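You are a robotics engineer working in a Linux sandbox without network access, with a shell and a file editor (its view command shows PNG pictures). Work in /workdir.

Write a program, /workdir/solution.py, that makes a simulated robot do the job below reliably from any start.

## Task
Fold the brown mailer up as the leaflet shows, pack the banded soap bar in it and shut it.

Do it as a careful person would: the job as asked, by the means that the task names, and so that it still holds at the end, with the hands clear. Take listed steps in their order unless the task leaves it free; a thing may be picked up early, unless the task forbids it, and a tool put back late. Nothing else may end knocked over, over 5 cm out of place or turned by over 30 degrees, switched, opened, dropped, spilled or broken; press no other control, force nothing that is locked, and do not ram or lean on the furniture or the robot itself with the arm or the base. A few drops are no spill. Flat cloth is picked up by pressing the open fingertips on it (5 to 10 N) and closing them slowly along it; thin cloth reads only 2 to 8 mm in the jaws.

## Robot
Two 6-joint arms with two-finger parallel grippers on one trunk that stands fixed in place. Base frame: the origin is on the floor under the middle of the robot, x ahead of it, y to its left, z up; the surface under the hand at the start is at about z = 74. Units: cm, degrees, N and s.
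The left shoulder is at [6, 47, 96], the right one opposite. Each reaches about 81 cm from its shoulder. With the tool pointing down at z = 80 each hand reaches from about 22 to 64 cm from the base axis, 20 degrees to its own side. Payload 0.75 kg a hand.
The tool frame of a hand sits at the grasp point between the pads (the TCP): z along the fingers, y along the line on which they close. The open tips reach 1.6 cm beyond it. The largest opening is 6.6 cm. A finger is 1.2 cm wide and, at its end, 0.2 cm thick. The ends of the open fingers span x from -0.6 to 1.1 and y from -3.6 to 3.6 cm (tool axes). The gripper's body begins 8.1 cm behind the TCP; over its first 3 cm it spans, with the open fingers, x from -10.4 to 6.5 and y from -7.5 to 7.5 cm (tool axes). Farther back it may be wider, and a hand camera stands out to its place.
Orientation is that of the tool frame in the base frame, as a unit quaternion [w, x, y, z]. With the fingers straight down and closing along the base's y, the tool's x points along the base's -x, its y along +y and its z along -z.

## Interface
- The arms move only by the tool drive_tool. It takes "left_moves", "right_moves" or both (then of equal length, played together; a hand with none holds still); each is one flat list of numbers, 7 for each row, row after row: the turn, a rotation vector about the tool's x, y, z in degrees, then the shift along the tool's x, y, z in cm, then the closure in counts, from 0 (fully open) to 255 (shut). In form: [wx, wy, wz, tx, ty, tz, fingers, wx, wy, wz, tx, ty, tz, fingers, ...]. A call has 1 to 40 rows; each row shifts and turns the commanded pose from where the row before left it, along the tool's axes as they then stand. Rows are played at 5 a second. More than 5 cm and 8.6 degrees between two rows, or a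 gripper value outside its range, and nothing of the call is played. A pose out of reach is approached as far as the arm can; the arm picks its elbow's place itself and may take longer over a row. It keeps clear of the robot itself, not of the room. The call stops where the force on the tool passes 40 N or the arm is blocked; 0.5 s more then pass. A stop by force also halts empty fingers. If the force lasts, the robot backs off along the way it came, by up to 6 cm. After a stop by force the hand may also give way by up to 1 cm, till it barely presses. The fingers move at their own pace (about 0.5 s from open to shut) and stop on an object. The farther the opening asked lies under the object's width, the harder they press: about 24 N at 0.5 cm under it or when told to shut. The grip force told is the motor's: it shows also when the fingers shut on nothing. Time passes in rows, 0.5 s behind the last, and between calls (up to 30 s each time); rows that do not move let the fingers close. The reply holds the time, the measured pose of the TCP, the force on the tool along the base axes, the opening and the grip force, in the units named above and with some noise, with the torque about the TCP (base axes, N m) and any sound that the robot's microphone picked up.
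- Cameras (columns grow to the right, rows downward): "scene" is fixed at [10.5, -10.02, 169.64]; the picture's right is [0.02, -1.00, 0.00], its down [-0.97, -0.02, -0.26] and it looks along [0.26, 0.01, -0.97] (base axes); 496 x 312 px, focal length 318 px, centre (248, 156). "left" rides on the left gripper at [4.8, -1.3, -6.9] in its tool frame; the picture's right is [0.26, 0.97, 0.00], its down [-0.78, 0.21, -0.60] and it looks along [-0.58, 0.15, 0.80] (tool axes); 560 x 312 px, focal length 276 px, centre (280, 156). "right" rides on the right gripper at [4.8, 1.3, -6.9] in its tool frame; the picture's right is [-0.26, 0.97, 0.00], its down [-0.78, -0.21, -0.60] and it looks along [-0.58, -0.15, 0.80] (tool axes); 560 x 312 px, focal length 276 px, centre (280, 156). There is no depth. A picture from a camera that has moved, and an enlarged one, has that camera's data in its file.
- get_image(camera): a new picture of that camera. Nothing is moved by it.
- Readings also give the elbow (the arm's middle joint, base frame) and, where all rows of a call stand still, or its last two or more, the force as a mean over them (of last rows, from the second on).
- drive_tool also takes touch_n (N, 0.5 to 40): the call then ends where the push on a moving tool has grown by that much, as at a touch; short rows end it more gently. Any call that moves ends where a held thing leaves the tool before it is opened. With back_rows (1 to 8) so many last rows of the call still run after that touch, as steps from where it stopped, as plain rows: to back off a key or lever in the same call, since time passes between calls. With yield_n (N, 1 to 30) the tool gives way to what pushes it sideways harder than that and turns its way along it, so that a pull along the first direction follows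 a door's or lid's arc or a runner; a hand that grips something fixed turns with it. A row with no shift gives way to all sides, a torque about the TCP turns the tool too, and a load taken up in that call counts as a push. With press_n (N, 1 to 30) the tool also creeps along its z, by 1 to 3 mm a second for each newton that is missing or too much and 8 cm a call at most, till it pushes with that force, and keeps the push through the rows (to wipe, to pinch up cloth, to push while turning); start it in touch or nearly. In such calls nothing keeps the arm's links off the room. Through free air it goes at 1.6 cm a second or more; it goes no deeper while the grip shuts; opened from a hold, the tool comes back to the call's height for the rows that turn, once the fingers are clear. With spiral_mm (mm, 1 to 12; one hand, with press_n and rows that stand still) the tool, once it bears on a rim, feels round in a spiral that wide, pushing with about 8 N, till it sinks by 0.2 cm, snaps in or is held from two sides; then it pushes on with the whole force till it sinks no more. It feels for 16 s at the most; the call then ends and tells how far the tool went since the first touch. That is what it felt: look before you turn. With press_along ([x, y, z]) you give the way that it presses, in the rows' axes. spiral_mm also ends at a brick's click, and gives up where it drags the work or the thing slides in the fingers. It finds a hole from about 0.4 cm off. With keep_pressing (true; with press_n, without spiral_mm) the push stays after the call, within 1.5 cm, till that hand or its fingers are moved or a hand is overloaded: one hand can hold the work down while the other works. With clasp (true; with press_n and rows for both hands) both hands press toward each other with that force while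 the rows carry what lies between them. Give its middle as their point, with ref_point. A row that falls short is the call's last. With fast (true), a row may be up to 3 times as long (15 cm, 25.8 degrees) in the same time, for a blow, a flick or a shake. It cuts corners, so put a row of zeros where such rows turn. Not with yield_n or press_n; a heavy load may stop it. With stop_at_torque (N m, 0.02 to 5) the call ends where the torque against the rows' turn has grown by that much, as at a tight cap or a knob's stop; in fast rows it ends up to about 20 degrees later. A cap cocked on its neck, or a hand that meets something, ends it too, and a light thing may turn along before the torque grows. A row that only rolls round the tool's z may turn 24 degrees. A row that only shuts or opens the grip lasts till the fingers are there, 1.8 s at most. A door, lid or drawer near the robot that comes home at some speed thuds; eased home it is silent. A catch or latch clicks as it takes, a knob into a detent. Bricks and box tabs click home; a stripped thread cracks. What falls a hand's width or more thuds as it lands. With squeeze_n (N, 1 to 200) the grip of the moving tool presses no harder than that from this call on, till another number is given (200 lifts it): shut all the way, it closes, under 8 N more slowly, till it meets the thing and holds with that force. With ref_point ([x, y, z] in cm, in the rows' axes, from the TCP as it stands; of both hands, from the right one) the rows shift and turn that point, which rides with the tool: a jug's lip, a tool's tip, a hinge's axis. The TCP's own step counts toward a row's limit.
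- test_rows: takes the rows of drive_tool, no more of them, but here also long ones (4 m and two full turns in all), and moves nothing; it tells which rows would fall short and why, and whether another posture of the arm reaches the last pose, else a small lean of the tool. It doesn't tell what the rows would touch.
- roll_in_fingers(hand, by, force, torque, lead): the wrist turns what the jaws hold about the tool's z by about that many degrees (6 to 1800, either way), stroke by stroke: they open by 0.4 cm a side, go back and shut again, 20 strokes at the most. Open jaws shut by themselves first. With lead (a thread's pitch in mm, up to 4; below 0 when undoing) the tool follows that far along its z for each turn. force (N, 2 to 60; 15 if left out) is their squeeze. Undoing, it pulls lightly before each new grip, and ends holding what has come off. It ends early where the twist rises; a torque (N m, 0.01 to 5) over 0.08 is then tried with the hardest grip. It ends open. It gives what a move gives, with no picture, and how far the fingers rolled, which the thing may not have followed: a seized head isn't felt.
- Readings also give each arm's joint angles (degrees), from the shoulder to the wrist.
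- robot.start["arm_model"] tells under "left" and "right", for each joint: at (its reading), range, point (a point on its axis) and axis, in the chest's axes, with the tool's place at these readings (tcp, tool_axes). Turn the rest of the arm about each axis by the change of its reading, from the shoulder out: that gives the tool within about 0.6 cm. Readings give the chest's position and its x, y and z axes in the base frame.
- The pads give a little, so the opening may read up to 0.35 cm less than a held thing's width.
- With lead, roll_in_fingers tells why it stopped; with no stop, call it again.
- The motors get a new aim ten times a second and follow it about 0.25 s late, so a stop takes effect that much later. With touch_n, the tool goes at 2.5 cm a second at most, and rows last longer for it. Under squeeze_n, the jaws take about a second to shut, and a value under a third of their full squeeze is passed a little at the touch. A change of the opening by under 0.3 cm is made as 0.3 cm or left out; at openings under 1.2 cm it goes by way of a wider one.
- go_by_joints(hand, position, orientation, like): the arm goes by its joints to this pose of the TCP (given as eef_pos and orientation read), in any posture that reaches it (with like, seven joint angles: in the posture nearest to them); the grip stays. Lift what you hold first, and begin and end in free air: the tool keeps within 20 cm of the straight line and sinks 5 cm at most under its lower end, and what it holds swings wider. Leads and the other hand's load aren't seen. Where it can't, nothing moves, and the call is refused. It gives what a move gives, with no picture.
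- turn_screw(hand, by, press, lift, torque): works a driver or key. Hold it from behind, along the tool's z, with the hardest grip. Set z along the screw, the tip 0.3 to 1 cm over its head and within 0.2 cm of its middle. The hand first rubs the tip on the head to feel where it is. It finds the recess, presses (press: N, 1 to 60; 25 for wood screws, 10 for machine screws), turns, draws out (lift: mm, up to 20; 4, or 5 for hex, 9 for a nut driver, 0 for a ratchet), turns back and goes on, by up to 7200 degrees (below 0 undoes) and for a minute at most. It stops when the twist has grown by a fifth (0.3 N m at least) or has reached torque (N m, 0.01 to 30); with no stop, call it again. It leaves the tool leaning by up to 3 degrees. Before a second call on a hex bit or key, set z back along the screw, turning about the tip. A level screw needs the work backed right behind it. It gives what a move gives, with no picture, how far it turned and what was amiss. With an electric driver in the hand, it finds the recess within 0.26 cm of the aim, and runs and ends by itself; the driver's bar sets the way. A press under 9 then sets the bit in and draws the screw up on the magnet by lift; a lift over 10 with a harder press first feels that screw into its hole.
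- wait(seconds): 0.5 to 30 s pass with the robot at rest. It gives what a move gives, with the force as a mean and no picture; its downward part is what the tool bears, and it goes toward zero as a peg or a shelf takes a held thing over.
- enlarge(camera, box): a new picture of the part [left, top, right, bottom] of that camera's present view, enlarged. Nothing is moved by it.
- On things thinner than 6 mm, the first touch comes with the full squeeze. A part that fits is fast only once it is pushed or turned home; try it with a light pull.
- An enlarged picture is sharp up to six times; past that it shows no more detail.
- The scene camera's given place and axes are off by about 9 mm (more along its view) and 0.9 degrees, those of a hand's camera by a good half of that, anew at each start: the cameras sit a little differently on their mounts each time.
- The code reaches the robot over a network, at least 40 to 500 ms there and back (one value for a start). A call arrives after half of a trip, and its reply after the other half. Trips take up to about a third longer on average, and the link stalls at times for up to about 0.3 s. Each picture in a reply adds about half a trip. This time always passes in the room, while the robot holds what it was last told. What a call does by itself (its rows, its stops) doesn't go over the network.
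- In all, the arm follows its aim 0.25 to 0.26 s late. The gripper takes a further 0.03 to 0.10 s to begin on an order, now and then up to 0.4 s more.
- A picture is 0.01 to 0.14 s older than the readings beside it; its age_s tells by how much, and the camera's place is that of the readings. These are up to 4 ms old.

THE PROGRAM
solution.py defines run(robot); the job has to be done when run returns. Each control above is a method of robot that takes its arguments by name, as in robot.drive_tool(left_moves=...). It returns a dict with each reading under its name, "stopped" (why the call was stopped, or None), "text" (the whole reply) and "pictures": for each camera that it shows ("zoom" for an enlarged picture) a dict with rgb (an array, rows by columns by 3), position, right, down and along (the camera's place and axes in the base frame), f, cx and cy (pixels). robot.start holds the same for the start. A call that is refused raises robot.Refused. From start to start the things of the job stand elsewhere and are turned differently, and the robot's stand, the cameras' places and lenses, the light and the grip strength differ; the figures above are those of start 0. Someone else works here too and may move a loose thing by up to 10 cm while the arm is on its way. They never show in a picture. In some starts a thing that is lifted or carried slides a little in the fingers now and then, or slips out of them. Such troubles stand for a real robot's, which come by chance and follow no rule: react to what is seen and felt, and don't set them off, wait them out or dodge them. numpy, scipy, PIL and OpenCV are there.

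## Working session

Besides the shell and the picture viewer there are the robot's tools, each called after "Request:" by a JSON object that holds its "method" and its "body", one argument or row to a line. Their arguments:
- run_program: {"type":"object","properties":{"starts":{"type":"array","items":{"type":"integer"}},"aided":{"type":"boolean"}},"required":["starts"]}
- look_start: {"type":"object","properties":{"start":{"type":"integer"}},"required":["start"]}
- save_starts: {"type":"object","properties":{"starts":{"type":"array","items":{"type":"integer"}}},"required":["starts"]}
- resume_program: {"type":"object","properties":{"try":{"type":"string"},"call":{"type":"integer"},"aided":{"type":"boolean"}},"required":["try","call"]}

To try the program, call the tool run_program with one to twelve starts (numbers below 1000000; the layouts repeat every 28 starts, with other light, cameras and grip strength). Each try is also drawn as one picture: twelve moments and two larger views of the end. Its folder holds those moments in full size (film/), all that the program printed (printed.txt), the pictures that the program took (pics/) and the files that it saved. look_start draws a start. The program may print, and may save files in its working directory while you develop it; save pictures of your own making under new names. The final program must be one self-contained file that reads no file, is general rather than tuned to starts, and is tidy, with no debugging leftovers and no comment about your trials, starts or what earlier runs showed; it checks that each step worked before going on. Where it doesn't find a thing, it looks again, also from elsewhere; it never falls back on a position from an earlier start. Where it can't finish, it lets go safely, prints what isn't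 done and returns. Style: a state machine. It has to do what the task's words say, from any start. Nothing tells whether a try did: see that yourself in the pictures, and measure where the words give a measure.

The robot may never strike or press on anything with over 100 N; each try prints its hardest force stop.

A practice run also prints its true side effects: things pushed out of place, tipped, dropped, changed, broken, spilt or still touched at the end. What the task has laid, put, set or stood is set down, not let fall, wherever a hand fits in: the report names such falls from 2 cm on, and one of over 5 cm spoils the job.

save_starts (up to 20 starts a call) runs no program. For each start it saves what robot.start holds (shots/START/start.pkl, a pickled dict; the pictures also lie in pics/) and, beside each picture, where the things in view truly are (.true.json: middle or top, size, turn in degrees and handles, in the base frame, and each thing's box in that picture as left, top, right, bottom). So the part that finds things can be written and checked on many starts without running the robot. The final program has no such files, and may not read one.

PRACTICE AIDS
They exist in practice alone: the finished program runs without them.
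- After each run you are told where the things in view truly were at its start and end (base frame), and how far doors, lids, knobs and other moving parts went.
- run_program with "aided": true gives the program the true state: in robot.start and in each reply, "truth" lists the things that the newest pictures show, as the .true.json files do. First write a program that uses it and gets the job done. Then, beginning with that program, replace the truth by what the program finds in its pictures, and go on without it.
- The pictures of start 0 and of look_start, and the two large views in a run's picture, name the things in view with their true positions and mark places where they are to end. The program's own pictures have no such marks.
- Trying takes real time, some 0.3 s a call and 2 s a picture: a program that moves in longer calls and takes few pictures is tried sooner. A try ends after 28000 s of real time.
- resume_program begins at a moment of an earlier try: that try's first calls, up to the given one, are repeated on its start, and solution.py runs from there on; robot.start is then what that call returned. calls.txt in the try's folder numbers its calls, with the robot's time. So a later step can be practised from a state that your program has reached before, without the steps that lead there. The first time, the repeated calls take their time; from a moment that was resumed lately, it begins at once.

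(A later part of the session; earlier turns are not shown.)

```bash
cd /workdir && ls -la . dev runs && wc -l dev/*.py && cat dev/core.py
```

```text
.:
total 88
drwxr-xr-x  8 agent agent  4096 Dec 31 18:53 .
drwxr-xr-x 22 root  root   4096 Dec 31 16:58 ..
drwxr-xr-x  2 agent agent  4096 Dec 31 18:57 __pycache__
drwxr-xr-x  2 agent agent  4096 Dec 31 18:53 dev
-rw-r--r--  1 agent agent  1306 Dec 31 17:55 geo1.py
-rwxr-xr-x  1 agent agent   646 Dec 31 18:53 mk.py
-rwxr-xr-x  1 agent agent   106 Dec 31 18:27 mk.sh
-rwxr-xr-x  1 agent agent  3453 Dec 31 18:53 mock.py
drwxr-xr-x  2 agent agent  4096 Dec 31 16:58 pics
-rw-r--r--  1 agent agent  1130 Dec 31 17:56 rect.py
drwxr-xr-x 26 agent agent  4096 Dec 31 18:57 runs
-rw-r--r--  1 agent agent   662 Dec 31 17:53 sheet.py
drwxr-xr-x 16 agent agent  4096 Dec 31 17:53 shots
-rw-r--r--  1 agent agent 31777 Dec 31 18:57 solution.py
drwxr-xr-x  3 agent agent  4096 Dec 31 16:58 start0

dev:
total 132
drwxr-xr-x 2 agent agent  4096 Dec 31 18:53 .
drwxr-xr-x 8 agent agent  4096 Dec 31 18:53 ..
-rw-r--r-- 1 agent agent   798 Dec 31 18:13 an1.py
-rw-r--r-- 1 agent agent  1685 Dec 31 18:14 an2.py
-rw-r--r-- 1 agent agent  2388 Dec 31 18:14 an3.py
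-rw-r--r-- 1 agent agent  1601 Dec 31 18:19 an4.py
-rw-r--r-- 1 agent agent  1163 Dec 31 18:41 an5.py
-rw-r--r-- 1 agent agent  2715 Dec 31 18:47 box.py
-rw-r--r-- 1 agent agent  3380 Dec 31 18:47 coll.py
-rw-r--r-- 1 agent agent 13781 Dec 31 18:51 core.py
-rw-r--r-- 1 agent agent  3977 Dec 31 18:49 dbg.py
-rw-r--r-- 1 agent agent   816 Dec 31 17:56 e1.py
-rw-r--r-- 1 agent agent  1542 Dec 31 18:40 e10.py
-rw-r--r-- 1 agent agent   869 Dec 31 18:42 e11.py
-rw-r--r-- 1 agent agent  1030 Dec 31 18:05 e2.py
-rw-r--r-- 1 agent agent   623 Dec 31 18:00 e3.py
-rw-r--r-- 1 agent agent  1738 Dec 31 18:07 e4.py
-rw-r--r-- 1 agent agent  1686 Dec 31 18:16 e5.py
-rw-r--r-- 1 agent agent  1187 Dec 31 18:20 e6.py
-rw-r--r-- 1 agent agent  1616 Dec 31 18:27 e7.py
-rw-r--r-- 1 agent agent  1645 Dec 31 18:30 e8.py
-rw-r--r-- 1 agent agent  1112 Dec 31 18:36 e9.py
-rw-r--r-- 1 agent agent   977 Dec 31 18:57 exp.py
-rw-r--r-- 1 agent agent  1505 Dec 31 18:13 kin.py
-rw-r--r-- 1 agent agent  6004 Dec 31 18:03 lib0.py
-rw-r--r-- 1 agent agent  6045 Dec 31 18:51 task.py
-rw-r--r-- 1 agent agent  4624 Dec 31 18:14 vis0.py

runs:
total 104
drwxr-xr-x 26 agent agent 4096 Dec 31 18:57 .
drwxr-xr-x  8 agent agent 4096 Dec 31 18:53 ..
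drwxr-xr-x  3 agent agent 4096 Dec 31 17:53 002_start1
drwxr-xr-x  4 agent agent 4096 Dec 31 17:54 003_start1
drwxr-xr-x  4 agent agent 4096 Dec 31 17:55 004_start0
drwxr-xr-x  4 agent agent 4096 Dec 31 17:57 005_start0
drwxr-xr-x  4 agent agent 4096 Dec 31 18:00 006_start5
drwxr-xr-x  4 agent agent 4096 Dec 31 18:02 007_start5
drwxr-xr-x  4 agent agent 4096 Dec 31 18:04 008_start5
drwxr-xr-x  4 agent agent 4096 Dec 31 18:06 009_start5
drwxr-xr-x  4 agent agent 4096 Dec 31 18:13 010_start5
drwxr-xr-x  4 agent agent 4096 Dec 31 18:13 010_start6
drwxr-xr-x  4 agent agent 4096 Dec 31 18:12 010_start8
drwxr-xr-x  4 agent agent 4096 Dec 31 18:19 011_start5
drwxr-xr-x  4 agent agent 4096 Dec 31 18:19 011_start8
drwxr-xr-x  4 agent agent 4096 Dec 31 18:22 012_start5
drwxr-xr-x  4 agent agent 4096 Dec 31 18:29 013_start5
drwxr-xr-x  4 agent agent 4096 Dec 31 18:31 014_start5
drwxr-xr-x  4 agent agent 4096 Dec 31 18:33 015_start5
drwxr-xr-x  4 agent agent 4096 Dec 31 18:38 016_start5
drwxr-xr-x  4 agent agent 4096 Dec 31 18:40 017_start5
drwxr-xr-x  4 agent agent 4096 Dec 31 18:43 018_start5
drwxr-xr-x  4 agent agent 4096 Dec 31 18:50 019_start5
drwxr-xr-x  4 agent agent 4096 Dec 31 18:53 020_start5
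drwxr-xr-x  4 agent agent 4096 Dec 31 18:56 021_start5
drwxr-xr-x  4 agent agent 4096 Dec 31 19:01 022_start5
   16 dev/an1.py
   26 dev/an2.py
   42 dev/an3.py
   29 dev/an4.py
   22 dev/an5.py
   65 dev/box.py
   56 dev/coll.py
  335 dev/core.py
   59 dev/dbg.py
   10 dev/e1.py
   28 dev/e10.py
   16 dev/e11.py
   19 dev/e2.py
   12 dev/e3.py
   32 dev/e4.py
   28 dev/e5.py
   21 dev/e6.py
   28 dev/e7.py
   29 dev/e8.py
   20 dev/e9.py
   15 dev/exp.py
   33 dev/kin.py
  112 dev/lib0.py
  130 dev/task.py
   71 dev/vis0.py
 1254 total
import cv2
import numpy as np
from scipy import ndimage
from scipy.optimize import least_squares
from scipy.spatial.transform import Rotation

HANDS = ("left", "right")
SIDE = {"left": 1, "right": -1}
TABLE = 74.0
UP = np.array([0.0, 0.0, 1.0])


class Trouble(Exception):
    """A step did not come out as it should."""


class Slipped(Trouble):
    """What a hand held has left its fingers."""


# ---------------------------------------------------------------- geometry

def vec(*values):
    return np.array(values, float)


def unit(v):
    v = np.asarray(v, float)
    return v / np.linalg.norm(v)


def cross(a, b):
    return a[..., [1, 2, 0]] * b[..., [2, 0, 1]] - a[..., [2, 0, 1]] * b[..., [1, 2, 0]]


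def turn(rotvec):
    """Rotation matrix of a rotation vector given in degrees."""
    x, y, z = rotvec
    size = (x * x + y * y + z * z) ** 0.5
    if size < 1e-9:
        return np.eye(3)
    k = np.array([[0, -z, y], [z, 0, -x], [-y, x, 0]]) / size
    angle = np.radians(size)
    return np.eye(3) + np.sin(angle) * k + (1 - np.cos(angle)) * (k @ k)


def rotvec(R):
    """Rotation vector, in degrees, of a rotation matrix."""
    v = vec(R[2, 1] - R[1, 2], R[0, 2] - R[2, 0], R[1, 0] - R[0, 1]) / 2
    sine, cosine = np.sqrt(v @ v), (R[0, 0] + R[1, 1] + R[2, 2] - 1) / 2
    if cosine < -0.9:
        return np.degrees(Rotation.from_matrix(R).as_rotvec())
    return np.degrees(v * (np.arctan2(sine, cosine) / sine if sine > 1e-9 else 1.0))


def rx(a):
    return turn((a, 0, 0))


def ry(a):
    return turn((0, a, 0))


def rz(a):
    return turn((0, 0, a))


def sin(a):
    return np.sin(np.radians(a))


def cos(a):
    return np.cos(np.radians(a))


def wrap(a):
    return (a + 180.0) % 360.0 - 180.0


def tool_axes(z, x):
    """Tool frame with the fingers along z and its x axis as near to x as can be."""
    z = unit(z)
    x = np.asarray(x, float)
    x = unit(x - z * (x @ z))
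    return np.column_stack([x, cross(z, x), z])


DOWN = tool_axes((0, 0, -1), (-1, 0, 0))


# ---------------------------------------------------------------- arms

JOINTS = [0, 1, 3, 4, 5, 6]
FRICTION = vec(0.15, 0.75, 0.25, 0.15, 0.25, 0.15)       # lag of each joint, degrees
STIFFNESS = vec(43, 265, 227, 10.4, 37, 10.4) * 1.5      # N m / rad
FULL_GAP = 6.6
OPEN, SHUT = 0, 255
TIP = vec(0.45, 0.0, 1.6)                                # end of the shut fingers, tool axes


def finger_tip(finger, gap=FULL_GAP):
    """End of the pad of the finger on the tool's +y (1) or -y (-1) side."""
    return TIP + vec(0, finger * gap / 2, 0)


def closure(gap):
    return float(np.clip(SHUT * (1 - gap / FULL_GAP), OPEN, SHUT))


class Aim:
    """Where the tool point `at` is to be, the tool's axes, the closure, and the push there (N)."""

    def __init__(self, point, R, grip=None, at=TIP, push=(0, 0, 0)):
        self.point, self.R, self.grip = np.array(point, float), R, grip
        self.at, self.push = np.array(at, float), np.array(push, float)

    @property
    def tcp(self):
        return self.point - self.R @ self.at

    def but(self, shift=(0, 0, 0), **changes):
        fields = dict(point=self.point + shift, R=self.R, grip=self.grip, at=self.at, push=self.push)
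        return Aim(**{**fields, **changes})


class Arm:
    """One arm: its kinematics, its calibration, and what it was last told."""

    def __init__(self, name, start):
        model = start["arm_model"][name]
        chest = vec(*start["chest position"])
        self.name = name
        self.zero = vec(*model["at"])[JOINTS]
        self.limits = np.array(model["range"], float)[JOINTS]
        self.axes = np.array([unit(model["axis"][j]) for j in JOINTS])
        self.points = np.array(model["point"], float)[JOINTS] + chest
        self.home = (vec(*model["tcp"]) + chest, Rotation.from_matrix(np.array(model["tool_axes"]).T).as_matrix())
        self.offsets, self.shift = np.zeros(6), np.zeros(3)     # true angles and base against the readings
        self.bias, self.friction = np.zeros(6), FRICTION.copy()  # what a command has to lead by
        self.read(start)
        self.command = self.chain(self.q)[:2]
        self.aim = Aim(*self.pose(), OPEN, at=(0, 0, 0))
        self.goal = self.q.copy()

    def read(self, reply):
        w, x, y, z = reply[self.name + "_orientation"]
        angles = vec(*reply[self.name + "_joint angles"])[JOINTS]
        self.q = self.solve(vec(*reply[self.name + "_eef_pos"]), Rotation.from_quat([x, y, z, w]).as_matrix(), angles)
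        self.gap = reply[self.name + "_finger_gap"]
        self.force = vec(*reply[self.name + "_ft_force"])

    def chain(self, q):
        R, t = np.eye(3), np.zeros(3)
        axes, points = np.empty((6, 3)), np.empty((6, 3))
        for j in range(6):
            axes[j], points[j] = R @ self.axes[j], R @ self.points[j] + t
            R = R @ turn(self.axes[j] * (q[j] - self.zero[j]))
            t = points[j] - R @ self.points[j]
        return R @ self.home[0] + t, R @ self.home[1], axes, points

    def solve(self, p, R, q):
        q = np.array(q, float)
        for _ in range(30):
            p1, R1, axes, points = self.chain(q)
            error = np.concatenate([p - p1, 20 * np.radians(rotvec(R @ R1.T))])
            if error @ error < 1e-5:
                break
            J = np.vstack([cross(axes, p1 - points).T, 20 * axes.T])
            step = np.linalg.solve(J.T @ J + 0.01 * np.eye(6), J.T @ error)
            q += np.degrees(step * min(1.0, 0.4 / max(np.abs(step).max(), 1e-9)))
        return q

    def pose(self, q=None):
        """True pose of the TCP at these joint readings."""
        p, R = self.chain((self.q if q is None else q) + self.offsets)[:2]
        return p + self.shift, R

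    def where(self, at=None):
        p, R = self.pose()
        return p + R @ (self.aim.at if at is None else at)

    def miss(self):
        """From the aim to where its tool point truly is."""
        return self.where() - self.aim.point

    def posture(self, p, R):
        """Rough joint angles for a pose: elbow up, wrist bent downward."""
        wrist = p - 20 * R[:, 2] - self.points[1]
        reach = np.linalg.norm(wrist)
        half = np.degrees(np.arccos(min(reach / 60.6, 1.0)))
        rise = np.degrees(np.arcsin(wrist[2] / reach))
        q = vec(np.degrees(np.arctan2(wrist[1], wrist[0])) * self.axes[0, 2], 78.7 - rise - half, 2 * half + 11.3, 0, 0, 0)
        axes = self.chain(q)[2]
        forearm = unit(axes[3] * np.sign(axes[3] @ wrist))
        under = cross(axes[4], forearm)
        q[3] = np.degrees(np.arctan2(R[:, 2] @ cross(axes[3], under), R[:, 2] @ under))
        q[4] = np.degrees(np.arccos(np.clip(R[:, 2] @ forearm, -1, 1)))
        _, bent, axes, _ = self.chain(q)
        q[5] = rotvec(R @ bent.T) @ axes[5]
        return q

    def readings_for(self, p, R, near=None):
        seed = self.posture(p - self.shift, R) if near is None else near + self.offsets
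        q = self.solve(p - self.shift, R, seed) - self.offsets
        beyond = (q < self.limits[:, 0] + 2) | (q > self.limits[:, 1] - 2)
        if beyond.any() or np.linalg.norm(self.pose(q)[0] - p) > 0.1:
            raise Trouble(f"the {self.name} hand does not reach {np.round(p, 1)}")
        return q

    def give(self, q, at, push):
        """How far the joints yield to their own weight and to a push at a tool point (degrees)."""
        p, R, axes, points = self.chain(q)
        levers = cross(axes, p + R @ at - points) / 100
        sag = cross(axes, p - 10 * R[:, 2] - points)[:, 2] * vec(0, 0.017, 0.02, 0.04, 0.05, 0)
        return np.degrees(levers @ push / STIFFNESS) + sag


class Hands:
    """Both arms, driven along true poses with their friction and sag made up for."""

    def __init__(self, robot):
        self.robot = robot
        self.arms = {name: Arm(name, robot.start) for name in HANDS}
        for arm in self.arms.values():
            arm.bias = -arm.give(arm.q, TIP, np.zeros(3))
        self.heard = []

    def __getitem__(self, name):
        return self.arms[name]

    def _take(self, reply):
        self.reply = reply
        for arm in self.arms.values():
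            arm.read(reply)

    def _trace(self, ways, step):
        """Joint readings, tool point, push and closure for every row of the ways."""
        rows = {name: [] for name in ways}
        last = {name: self[name].aim for name in ways}
        q = {name: self[name].goal for name in ways}
        for i in range(max(len(way) for way in ways.values())):
            legs, count = {}, 1
            for name, way in ways.items():
                a, b = last[name], way[min(i, len(way) - 1)]
                b = b.but(grip=a.grip) if b.grip is None else b
                begin, swing = a.tcp + a.R @ b.at, rotvec(a.R.T @ b.R)
                legs[name], last[name] = (a, b, begin, swing), b
                count = max(count, np.linalg.norm(b.point - begin) / step, np.linalg.norm(swing) / min(6.5, 6 * step))
            count = int(np.ceil(count - 1e-6))
            for name, (a, b, begin, swing) in legs.items():
                for f in np.arange(1, count + 1) / count:
                    R = a.R @ turn(swing * f)
                    q[name] = self[name].readings_for(begin + (b.point - begin) * f - R @ b.at, R, q[name])
                    rows[name].append((q[name], b.at, a.push + (b.push - a.push) * f, a.grip + (b.grip - a.grip) * f))
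        return rows, last

    def _play(self, commands, **options):
        """Send commanded poses (p, R, closure), as many for each hand, as rows."""
        count = len(next(iter(commands.values())))
        for first in range(0, count, 40):
            moves, ends = {}, {}
            for name, poses in commands.items():
                (p0, R0), flat = self[name].command, []
                for p, R, grip in poses[first:first + 40]:
                    flat += [*rotvec(R0.T @ R), *(R0.T @ (p - p0)), grip]
                    p0, R0 = p, R
                moves[name + "_moves"], ends[name] = [float(v) for v in flat], (p0, R0)
            self._take(self.robot.drive_tool(**moves, **options))
            if self.reply["stopped"]:
                for name in commands:
                    self._restart(self[name])
                if "left the tool" in self.reply["stopped"]:
                    raise Slipped("what was held has left the fingers")
                raise Trouble(f"a move was stopped: {self.reply['stopped']}")
            for name in commands:
                self[name].command = ends[name]

    @staticmethod
    def _restart(arm):
        """After a stop the command is where the hand is."""
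        arm.command, arm.goal = arm.chain(arm.q)[:2], arm.q.copy()
        arm.aim = Aim(*arm.pose(), closure(arm.gap), at=(0, 0, 0))

    def _follow(self, rows, last, free, dwell, **options):
        commands, slip = {}, {}
        for name, trace in rows.items():
            arm, poses = self[name], []
            before, slip[name] = arm.q if free else arm.goal, np.zeros(6)
            for q, at, push, grip in trace:
                slip[name] = np.clip(slip[name] + (q - before) / 0.05, -1, 1)
                rest, before = q + arm.bias + arm.give(q, at, push), q
                poses.append((*arm.chain(rest + arm.friction * slip[name])[:2], grip))
            commands[name] = poses + poses[-1:] * dwell + [(*arm.chain(rest)[:2], grip)]
        self._play(commands, **options)
        for name, trace in rows.items():
            arm = self[name]
            arm.aim, arm.goal = last[name], trace[-1][0]
            if free:
                short = np.clip(arm.goal - arm.q, -1.0, 1.0)
                arm.bias += 0.35 * short
                arm.friction = np.clip(arm.friction + 0.15 * short * slip[name], 0.3 * FRICTION, 2.5 * FRICTION)

    def move(self, ways, step=2.5, free=True, dwell=1, **options):
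        """Move each named hand straight through its aims, `step` cm a row. In free air the miss is learnt."""
        ways = {name: [way] if isinstance(way, Aim) else list(way) for name, way in ways.items()}
        self._follow(*self._trace(ways, step), free, dwell, **options)

    def travel(self, ways):
        """Swing each named hand through its aims by the joints."""
        ways = {name: [way] if isinstance(way, Aim) else list(way) for name, way in ways.items()}
        rows, last = {name: [] for name in ways}, {name: self[name].aim for name in ways}
        q = {name: self[name].goal for name in ways}
        for i in range(max(len(way) for way in ways.values())):
            legs, count = {}, 1
            for name, way in ways.items():
                arm, a, b = self[name], last[name], way[min(i, len(way) - 1)]
                last[name] = b = b.but(grip=a.grip) if b.grip is None else b
                legs[name] = (q[name], arm.readings_for(b.tcp, b.R), a.grip, b)
                q[name] = legs[name][1]
                poses = [arm.chain(v)[:2] for v in np.linspace(*legs[name][:2], 9)]
                for (p0, R0), (p1, R1) in zip(poses, poses[1:]):
                    count = max(count, 8 * np.linalg.norm(p1 - p0) / 3.0, 8 * np.linalg.norm(rotvec(R0.T @ R1)) / 6.5)
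            count = int(np.ceil(count))
            for name, (begin, end, grip, b) in legs.items():
                rows[name] += [(begin + (end - begin) * f, b.at, np.zeros(3), grip + (b.grip - grip) * f)
                               for f in np.arange(1, count + 1) / count]
        self._follow(rows, last, True, 1)

    def settle(self, *names, within=0.12):
        """Bring hands that stand in free air onto their aims."""
        for _ in range(6):
            off = [name for name in names if np.linalg.norm(self[name].miss()) > within]
            if not off:
                return
            self.move({name: self[name].aim for name in off})
```

```bash
cd /workdir && cat dev/box.py dev/task.py dev/exp.py dev/dbg.py mk.py mock.py
```

```text
# ---------------------------------------------------------------- the mailer

CARD = 0.3


def _panels():
    """name: (parent, a point on its crease, the way out across the crease, outline) on the flat blank."""
    def across(*half):
        return [*half, *[(x, -y) for x, y in half[::-1]]]

    def along(*half):
        return [*half, *[(-x, y) for x, y in half[::-1]]]

    panels = {
        "base": (None, None, None, across((-5.15, 8.82), (5.14, 8.82))),
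        "front": ("base", (-5.15, 0), (-1, 0), across((-10.6, 8.55), (-5.15, 8.55))),
        "back": ("base", (5.14, 0), (1, 0), across((5.14, 8.55), (10.65, 8.55))),
        "lid": ("back", (10.65, 0), (1, 0), across((10.65, 7.8), (20.61, 7.8))),
        "tuck": ("lid", (20.61, 0), (1, 0), across((20.61, 7.3), (23.6, 7.3), (24.5, 7.05), (25.2, 6.4), (25.45, 5.5))),
    }
    ear = [(5.5, 8.5), (5.5, 12.95), (5.85, 13.3), (8.85, 13.3), (10.3, 10.7), (10.45, 8.5)]
    wing = [(10.8, 7.72), (10.9, 8.2), (11.4, 9.3), (12.3, 10.35), (13.6, 11.4), (15.25, 12.38), (18.35, 12.38), (20.0, 7.72)]
    for side, s in SIDE.items():
        for name, parent, crease, outline in (
                ("front ear", "front", 8.5, [(-x, y) for x, y in ear]),
                ("back ear", "back", 8.5, ear),
                ("wing", "lid", 7.72, wing),
                ("outer", "base", 8.82, along((-5.25, 8.82), (-5.25, 14.34))),
                ("top", f"{side} outer", 14.34, along((-4.92, 14.34), (-4.92, 15.01))),
                ("inner", f"{side} top", 15.01, along((-4.92, 15.01), (-4.6, 20.38)))):
            panels[f"{side} {name}"] = (parent, (0, s * crease), (0, s), [(x, s * y) for x, y in outline])
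    return panels


PANELS = _panels()


class Mailer:
    """Where the mailer's base lies, and how far each crease is folded."""

    def __init__(self, x, y, yaw):
        self.centre, self.yaw = vec(x, y, TABLE), yaw
        self.folds = dict.fromkeys(PANELS, 0.0)

    def frame(self, panel="base", folds=None):
        """Rotation and shift that take points of the flat blank to where that panel has them."""
        parent, crease, out, _ = PANELS[panel]
        if parent is None:
            return rz(self.yaw), self.centre
        R, t = self.frame(parent, folds)
        fold = turn(cross(vec(*out, 0), UP) * (folds or {}).get(panel, self.folds[panel]))
        pivot = vec(*crease, CARD / 2)
        return R @ fold, t + R @ (pivot - fold @ pivot)

    def point(self, x, y, z, panel="base", folds=None):
        R, t = self.frame(panel, folds)
        return t + R @ vec(x, y, z)

    def way(self, x, y, z):
        return rz(self.yaw) @ vec(x, y, z)

    def axes(self, z, x):
        return tool_axes(self.way(*z), self.way(*x))


# ---------------------------------------------------------------- the job

OTHER = {"left": "right", "right": "left"}
PLACE = vec(34.0, 1.0)
SPRING = 18.0


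def lean(forward, sideways):
    """Direction of fingers that point down, tipped this far ahead and to the left (degrees)."""
    size = np.hypot(forward, sideways)
    return vec(forward * sin(size) / max(size, 1e-9), sideways * sin(size) / max(size, 1e-9), -cos(size))


class Job:
    def __init__(self, robot):
        self.robot, self.hands = robot, Hands(robot)
        self.box = None

    def on(self, panel, folds, spot, R, grip=None, **more):
        return Aim(self.box.point(*spot, panel, folds), R, grip, **more)

    def park(self, *names):
        self.hands.travel({name: Aim((32, 2 + 28 * SIDE[name], 92), DOWN, OPEN) for name in names})

    def approach(self, aims, back=6.0, near=1.0):
        """Bring hands from afar to just short of their aims, along the fingers."""
        self.hands.travel({name: aim.but(-back * aim.R[:, 2] + 2 * UP) for name, aim in aims.items()})
        self.hands.move({name: aim.but(-near * aim.R[:, 2]) for name, aim in aims.items()}, step=1.5)
        self.hands.settle(*aims)

    def withdraw(self, *names, back=6.0, up=2.0):
        ways = {}
        for name in names:
            aim = self.hands[name].aim.but(push=(0, 0, 0))
            ways[name] = [aim.but(-0.6 * aim.R[:, 2]), aim.but(-back * aim.R[:, 2] + up * UP)]
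        self.hands.move(ways, step=1.5)

    def hold(self, name, aim, force=16.0):
        self.approach({name: aim})
        self.hands.move({name: [aim, aim.but(push=(0, 0, -force))]}, step=0.5, free=False)

    def drag(self):
        def aims(box, push=(0, 0, 0)):
            return {name: Aim(box.point(7.5, 10.5 * s, CARD), box.axes(lean(0, -12 * s), (-1, 0, 0)), SHUT, push=push)
                    for name, s in SIDE.items()}
        begin = vec(*self.box.centre[:2], self.box.yaw)
        self.approach(aims(self.box))
        self.hands.move(aims(self.box), step=0.5, free=False)
        way = [aims(Mailer(*pose), (0, 0, -9)) for pose in np.linspace(begin, vec(*PLACE, 0), 6)]
        self.hands.move({name: [both[name] for both in way] for name in HANDS}, step=0.6, free=False, dwell=2)
        self.box = Mailer(*PLACE, 0)
        self.withdraw(*HANDS)

    def pinch_up(self, name, panel, spot, length, camera, angle, press=13.0, squeeze=6.0):
        """Anchor one fingertip behind a crease, set the other against the flap's edge, and tip the hand over."""
        box, hands = self.box, self.hands
        out = box.way(*PANELS[panel][2], 0)
        upright, axis = box.axes((0, 0, -1), camera), cross(out, UP)
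        anchor = -np.sign(upright[:, 1] @ out)
        heel = box.point(*spot, CARD) - 0.45 * out

        def aim(tip, gap, grip, force):
            result = Aim(heel, turn(axis * (tip - 3)) @ upright, grip, finger_tip(anchor, gap + 0.2), (0, 0, -force))
            result.folds = {panel: tip}
            return result
        wide, tight = length + 0.6, closure(length - 0.7)
        self.approach({name: aim(0, wide, closure(wide), 0)})
        hands.move({name: [aim(0, wide, None, 0), aim(0, wide, None, 8)]}, step=0.5, free=False)
        hands.move({name: aim(0, length + 0.1, tight, 8)}, free=False, dwell=5, squeeze_n=squeeze)
        self.note("pinched", name)
        hands.move({name: [aim(tip, length, None, press) for tip in (5, angle / 2, angle)]}, step=0.5, free=False)
        self.note("tipped", name)
        hands.move({name: aim(angle, wide, closure(wide), 3)}, free=False, dwell=2, squeeze_n=200)
        box.folds[panel] = 0.45 * angle
        self.withdraw(name, back=4.0, up=4.0)

    def fold_in_fingers(self, name, panel, spot, length, camera, inside, stages, press=13.0):
        """Anchor one fingertip `inside` the crease and fold the raised flap with the other's pad."""
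        box, hands = self.box, self.hands
        out = box.way(*PANELS[panel][2], 0)
        upright, axis = box.axes((0, 0, -1), camera), cross(out, UP)
        anchor = -np.sign(upright[:, 1] @ out)
        heel = box.point(*spot, CARD) - inside * out

        def aim(tip, fold, force, slack=0.0):
            gap = min(length * cos(fold - tip) + inside * cos(tip) + slack, FULL_GAP)
            result = Aim(heel, turn(axis * tip) @ upright, closure(gap), finger_tip(anchor, gap), (0, 0, -force))
            result.folds = {panel: fold}
            return result
        tip, fold = 0, box.folds[panel]
        self.approach({name: aim(tip, fold, 0, 1.0)})
        hands.move({name: [aim(tip, fold, 0, 1.0), aim(tip, fold, 8, 1.0)]}, step=0.5, free=False)
        for new in stages:
            way = [aim(*step, press, -0.15) for step in np.linspace((tip, fold), new, 9)]
            hands.move({name: way}, step=0.5, free=False, dwell=2, squeeze_n=10)
            tip, fold = new
            self.note(f"fold{fold}", name)
        hands.move({name: [aim(tip, fold, 8, slack) for slack in np.linspace(0.5, 5, 6)]}, free=False, squeeze_n=200)
        box.folds[panel] = 0.45 * fold
        self.withdraw(name, back=6.0, up=3.0)

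    def s_drag(self):
        self.drag()
        self.park(*HANDS)
        self.look()

    def s_inner(self):
        for side, s in SIDE.items():
            self.pinch_up(side, f"{side} inner", (-2.6, 15.01 * s), 5.37, (-1, 0, 0), 48)
            self.park(side)
            self.look()

    def s_backup(self):
        self.pinch_up("left", "back", (5.14, 10.0), 5.25, (0, 1, 0), 50)
        self.park("left")
        self.look()

    def s_frontup(self):
        self.pinch_up("left", "front", (-5.15, 4.0), 5.45, (0, 1, 0), 50)
        self.park("left")
        self.look()

    def s_frontfold(self):
        for inside, stages in ((1.0, [(38, 70)]), (2.0, [(15, 70), (15, 103)]), (2.5, [(15, 90), (35, 123)]), (2.5, [(25, 110), (50, 138)])):
            self.fold_in_fingers("left", "front", (-5.15, 4.0), 5.45, (0, 1, 0), inside, stages)
            self.look()
            self.robot.wait(seconds=10)
            self.look()
def s_probe(s):
    H=s.hands; b=s.box
    s.hold('right',Aim(b.point(0,-7,CARD),b.axes(lean(0,35),(-1,0,0)),SHUT),20); s.snap('held')
    for tag,pts,R,at in (('front',[(x,5) for x in np.arange(-4.65,-5.7,-0.1)],b.axes(lean(-8,0),(0,1,0)),finger_tip(1,6.8)),('top',[(-2.5,y) for y in np.arange(14.0,15.5,0.1)],b.axes(lean(0,8),(-1,0,0)),finger_tip(-1,6.8))):
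        res=[]
        for i,p in enumerate(pts):
            a=Aim(b.point(*p,CARD),R,OPEN,at)
            if i==0: s.approach({'left':a},back=2.0)
            H.move({'left':a.but(0.4*UP)}); H.settle('left',within=0.08)
            H.move({'left':[a,a.but(push=(0,0,-12))]},step=0.3,free=False,dwell=2)
            w=rz(-b.yaw)@(H['left'].where()-b.centre); res.append((w[0] if tag=='front' else w[1],w[2]))
            if i==5: s.snap(tag,cam='left',take=False)
            H.move({'left':[a,a.but(0.8*UP)]},step=0.5)
        s.say(tag,np.array(sorted(res)).T); s.snap(tag); s.withdraw('left')
Job.s_probe=s_probe

# ---------------------------------------------------------------- development aids
import pickle, time, base64, zlib
from PIL import Image
np.set_printoptions(precision=2,suppress=True,linewidth=200)
NAMES={'front wall':'front','back wall':'back','lid':'lid','tuck flap':'tuck'}
for _s in HANDS: NAMES.update({f'{_s} outer wall':f'{_s} outer',f'{_s} wall top':f'{_s} top',f'{_s} inner wall':f'{_s} inner',f'{_s} lid wing':f'{_s} wing',f'{_s} front ear':f'{_s} front ear',f'{_s} back ear':f'{_s} back ear'})
def short(k): return k if ' ' not in k else k[0].upper()+''.join(w[0] for w in k.split()[1:])
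CAL5={'left':([-1.32,-0.05,-0.6,3.87,-1.38,1.66],[-0.96,0.24,-0.08]),'right':([-0.21,-0.04,-0.06,0.91,-3.68,0.61],[-1.23,-0.22,0.02])}
class Dev(Job):
    """the job run on the truth"""
    def __init__(s,robot,state=None):
        s.n=0; s.sc=None; s.things={}; s.out=open('out.txt','w')
        if state:
            s.robot=robot; d=pickle.loads(zlib.decompress(base64.b64decode(state)))
            s.hands=Hands.__new__(Hands); s.hands.robot=robot; s.hands.arms={}
            for h,v in d['arms'].items():
                a=Arm.__new__(Arm); a.__dict__.update(v); a.aim=Aim(**v['aim']); s.hands.arms[h]=a
            s.box=Mailer(0,0,0); s.box.__dict__.update(d['box']); s.__dict__.update(d['job'])
            return
        Job.__init__(s,robot); s.box=Mailer(0,0,0); s.take(robot.start)
        for h,(o,sh) in CAL5.items():
            a=s.hands[h]; a.offsets=np.array(o); a.shift=np.array(sh); a.aim=Aim(*a.pose(),OPEN,at=(0,0,0))
    def say(s,*a): print(*a,file=s.out,flush=True)
    def save(s,tag):
        arms={h:{**a.__dict__,'aim':{k:getattr(a.aim,k) for k in('point','R','grip','at','push')}} for h,a in s.hands.arms.items()}
        job={k:v for k,v in s.__dict__.items() if k not in('robot','hands','box','out')}
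        s.hands._take(s.robot.wait(seconds=0.5))
        open(f'state_{tag}.txt','w').write(f"{s.hands.reply['clock']} "+base64.b64encode(zlib.compress(pickle.dumps(dict(arms=arms,box=s.box.__dict__,job=job)))).decode())
    def take(s,r):
        fresh={}; names=[]
        for t in r.get('truth',[]):
            s.things[t['name']]=t; k=NAMES.get(t['name'][13:]); names.append(k or t['name'])
            if k: fresh[k]=t['now']
        s.box.folds.update(fresh); s.tilt=-1
        if 'brown mailer' in names:
            t=s.things['brown mailer']; s.box.centre=vec(*t['centre'][:2],TABLE); s.box.yaw=s.box.yaw+(t['yaw']+90-s.box.yaw+90)%180-90; s.tilt=(t['tilt'],t['centre'][2])
        return fresh
    def snap(s,tag='',P=(3,0,4),half=15,cam=None,take=True):
        s.n+=1
        if cam: r=s.robot.get_image(camera=cam); p=r['pictures'][cam]
        else:
            if s.sc is None: s.sc={k:v for k,v in s.robot.get_image(camera='scene')['pictures']['scene'].items() if k!='rgb'}
            c=s.sc; q=s.box.point(*P)-c['position']; d=q@c['along']; u=c['cx']+c['f']*(q@c['right'])/d; v=c['cy']+c['f']*(q@c['down'])/d; h=half*c['f']/d
            r=s.robot.enlarge(camera='scene',box=[int(round(b)) for b in(max(0,u-h*1.59),max(0,v-h),min(496,u+h*1.59),min(312,v+h))]); p=r['pictures']['zoom']
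        Image.fromarray(p['rgb']).save(f'v_{s.n:03d}_{tag}.png')
        keep=(s.box.centre.copy(),s.box.yaw,dict(s.box.folds)); fresh=s.take(r)
        s.say(f'[{s.n}]',tag,'M',s.box.centre[:2],round(s.box.yaw,1),s.tilt,' '.join(f'{short(k)}={v:.0f}' for k,v in sorted(fresh.items()) if abs(v)>1.5))
        if not take: s.box.centre,s.box.yaw=keep[:2]; s.box.folds.update(keep[2])
    def look(s,*a,**k): s.snap('look',half=20)
    def note(s,tag,*names,cam=True):
        for n in names:
            a=s.hands[n]; s.say('  ',tag,n[0],'miss',a.miss(),'F',np.round(a.force),'gap',a.gap)
        s.snap(tag,cam=names[0] if cam is True and names else cam or None,take=False)
def run(robot):
    job=Dev(robot,STATE)
    if not STATE: job.park(*HANDS); job.look()
    for name in STAGES:
        getattr(job,'s_'+name)(); job.save(name)
#!/usr/bin/env python3
"""mk.py stage,stage [run:after_stage]  -> solution.py"""
import sys,os,glob,py_compile
os.chdir('/workdir'); state=None
if len(sys.argv)>2:
    r,st=sys.argv[2].split(':'); d=glob.glob(f'runs/{r}*')[0]; clock,state=open(f'{d}/state_{st}.txt').read().split()
    c=min((abs(float(l.split()[1])-float(clock)),int(l.split()[0])) for l in open(f'{d}/calls.txt') if l.split()[3]=='wait')
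    print('resume',d,'call',c)
src=''.join(open(f'dev/{f}.py').read() for f in('core','box','task','exp','dbg'))
open('solution.py','w').write(src+f'STAGES={sys.argv[1].split(",")!r}\nSTATE={state!r}\n'); py_compile.compile('solution.py')
#!/usr/bin/env python3
"""mock.py stages [first stage to report] [dx dy dyaw]: reach and clearances without the simulator"""
import sys,pickle,inspect
exec(''.join(open(f'/workdir/dev/{f}.py').read() for f in('core','box','task','exp','coll')))
np.set_printoptions(precision=0,suppress=True,linewidth=200)
stages=sys.argv[1].split(','); first=sys.argv[2] if len(sys.argv)>2 else stages[0]; off=[float(v) for v in sys.argv[3:6]] or [0,0,0]
class Rob:
    wait=lambda s,**k:None
    start=pickle.load(open('/workdir/shots/5/start.pkl','rb'))
frames=[]; loud=[False]
class Mock(Job):
    def look(s,*a,**k): pass
    def note(s,tag,*a,**k):
        if loud[0]:
            im=draw_state(s.hands,s.box,{h:s.hands[h].q for h in HANDS},{h:s.hands[h].gap for h in HANDS}); cv2.putText(im,tag,(5,15),0,.5,(0,0,0)); frames.append(im)
    def on(s,panel,folds,*a,**k):
        r=Job.on(s,panel,folds,*a,**k); r.folds=folds; return r
job=Mock(Rob()); H=job.hands; job.box=Mailer(32.4,-4.2,5)
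move0=Hands.move
def follow(rows,last,free,dwell,**o):
    worst={}; q5=[]; n=len(next(iter(rows.values())))
    for i in range(n):
        for h,tr in rows.items(): a=H[h]; a.q=a.goal=tr[i][0]; a.gap=FULL_GAP*(1-tr[i][3]/255); q5.append(a.q)
        if loud[0] and (i%2==0 or i==n-1) and (not tagged[0] or i==n-1):
            for k,v in clearances(H,job.box,{h:H[h].q for h in HANDS},{h:H[h].gap for h in HANDS},list(rows),getattr(job,'extra',{})).items(): worst[k]=min(worst.get(k,9),v)
    for h in rows: H[h].aim=last[h]
    acc[0]+=n; acc[1]+=q5
    for k,v in worst.items(): acc[2][k]=min(acc[2].get(k,9),v)
H._follow=follow; tagged=[False]; acc=[0,[],{}]
def report(names):
    q=np.array(acc[1]); bad={k:v for k,v in acc[2].items() if v<(0.25 if 'finger' in k and '/r.' not in k else 1.2)}
    warn=' '.join(f'q{j+1}={q[:,j].min():.0f}..{q[:,j].max():.0f}' for j,(lo,hi) in {1:(-50,64),2:(28,160),3:(-160,160),4:(14,120),5:(-165,165)}.items() if q[:,j].min()<lo or q[:,j].max()>hi)
    if loud[0] and (bad or warn):
        st=[f for f in inspect.stack()[2:] if f.function not in('<module>',)]
        print(' ','<'.join(f'{f.function}:{f.lineno-L0}' for f in st[:2]),''.join(n[0] for n in names),warn,' '.join(f'{k}={v:.1f}' for k,v in sorted(bad.items(),key=lambda t:t[1])[:7]))
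    acc[1]=[]; acc[2]={}
L0=sum(open(f'/workdir/dev/{f}.py').read().count('\n') for f in('core','box'))
def move(ways,**o):
    ways={h:[w] if isinstance(w,Aim) else list(w) for h,w in ways.items()}; keep=dict(job.box.folds)
    for i in range(max(map(len,ways.values()))):
        leg={h:w[min(i,len(w)-1)] for h,w in ways.items()}; tagged[0]=False
        for a in leg.values():
            if getattr(a,'folds',None): job.box.folds.update(a.folds); tagged[0]=True
        move0(H,leg,**o)
    tagged[0]=False; report(ways)
def travel(ways): Hands.travel(H,ways); report(ways)
H.move=move; H.travel=travel
job.park(*HANDS)
for name in stages:
    loud[0]|=name==first
    if loud[0]: print(name)
    n=acc[0]
    try: getattr(job,'s_'+name)()
    except Trouble as e:
        import traceback; print('TROUBLE',e,[f'{f.name}:{f.lineno-L0}' for f in traceback.extract_tb(e.__traceback__) if f.lineno>L0]); break
    if name=='drag': job.box.centre+=[off[0],off[1],0]; job.box.yaw+=off[2]
print('rows',acc[0])
if frames:
    frames=frames[:8]; frames+=[frames[0]*0+255]*(len(frames)%2); cv2.imwrite('/tmp/m.png',np.vstack([np.hstack(frames[i:i+2]) for i in range(0,len(frames),2)]))
```

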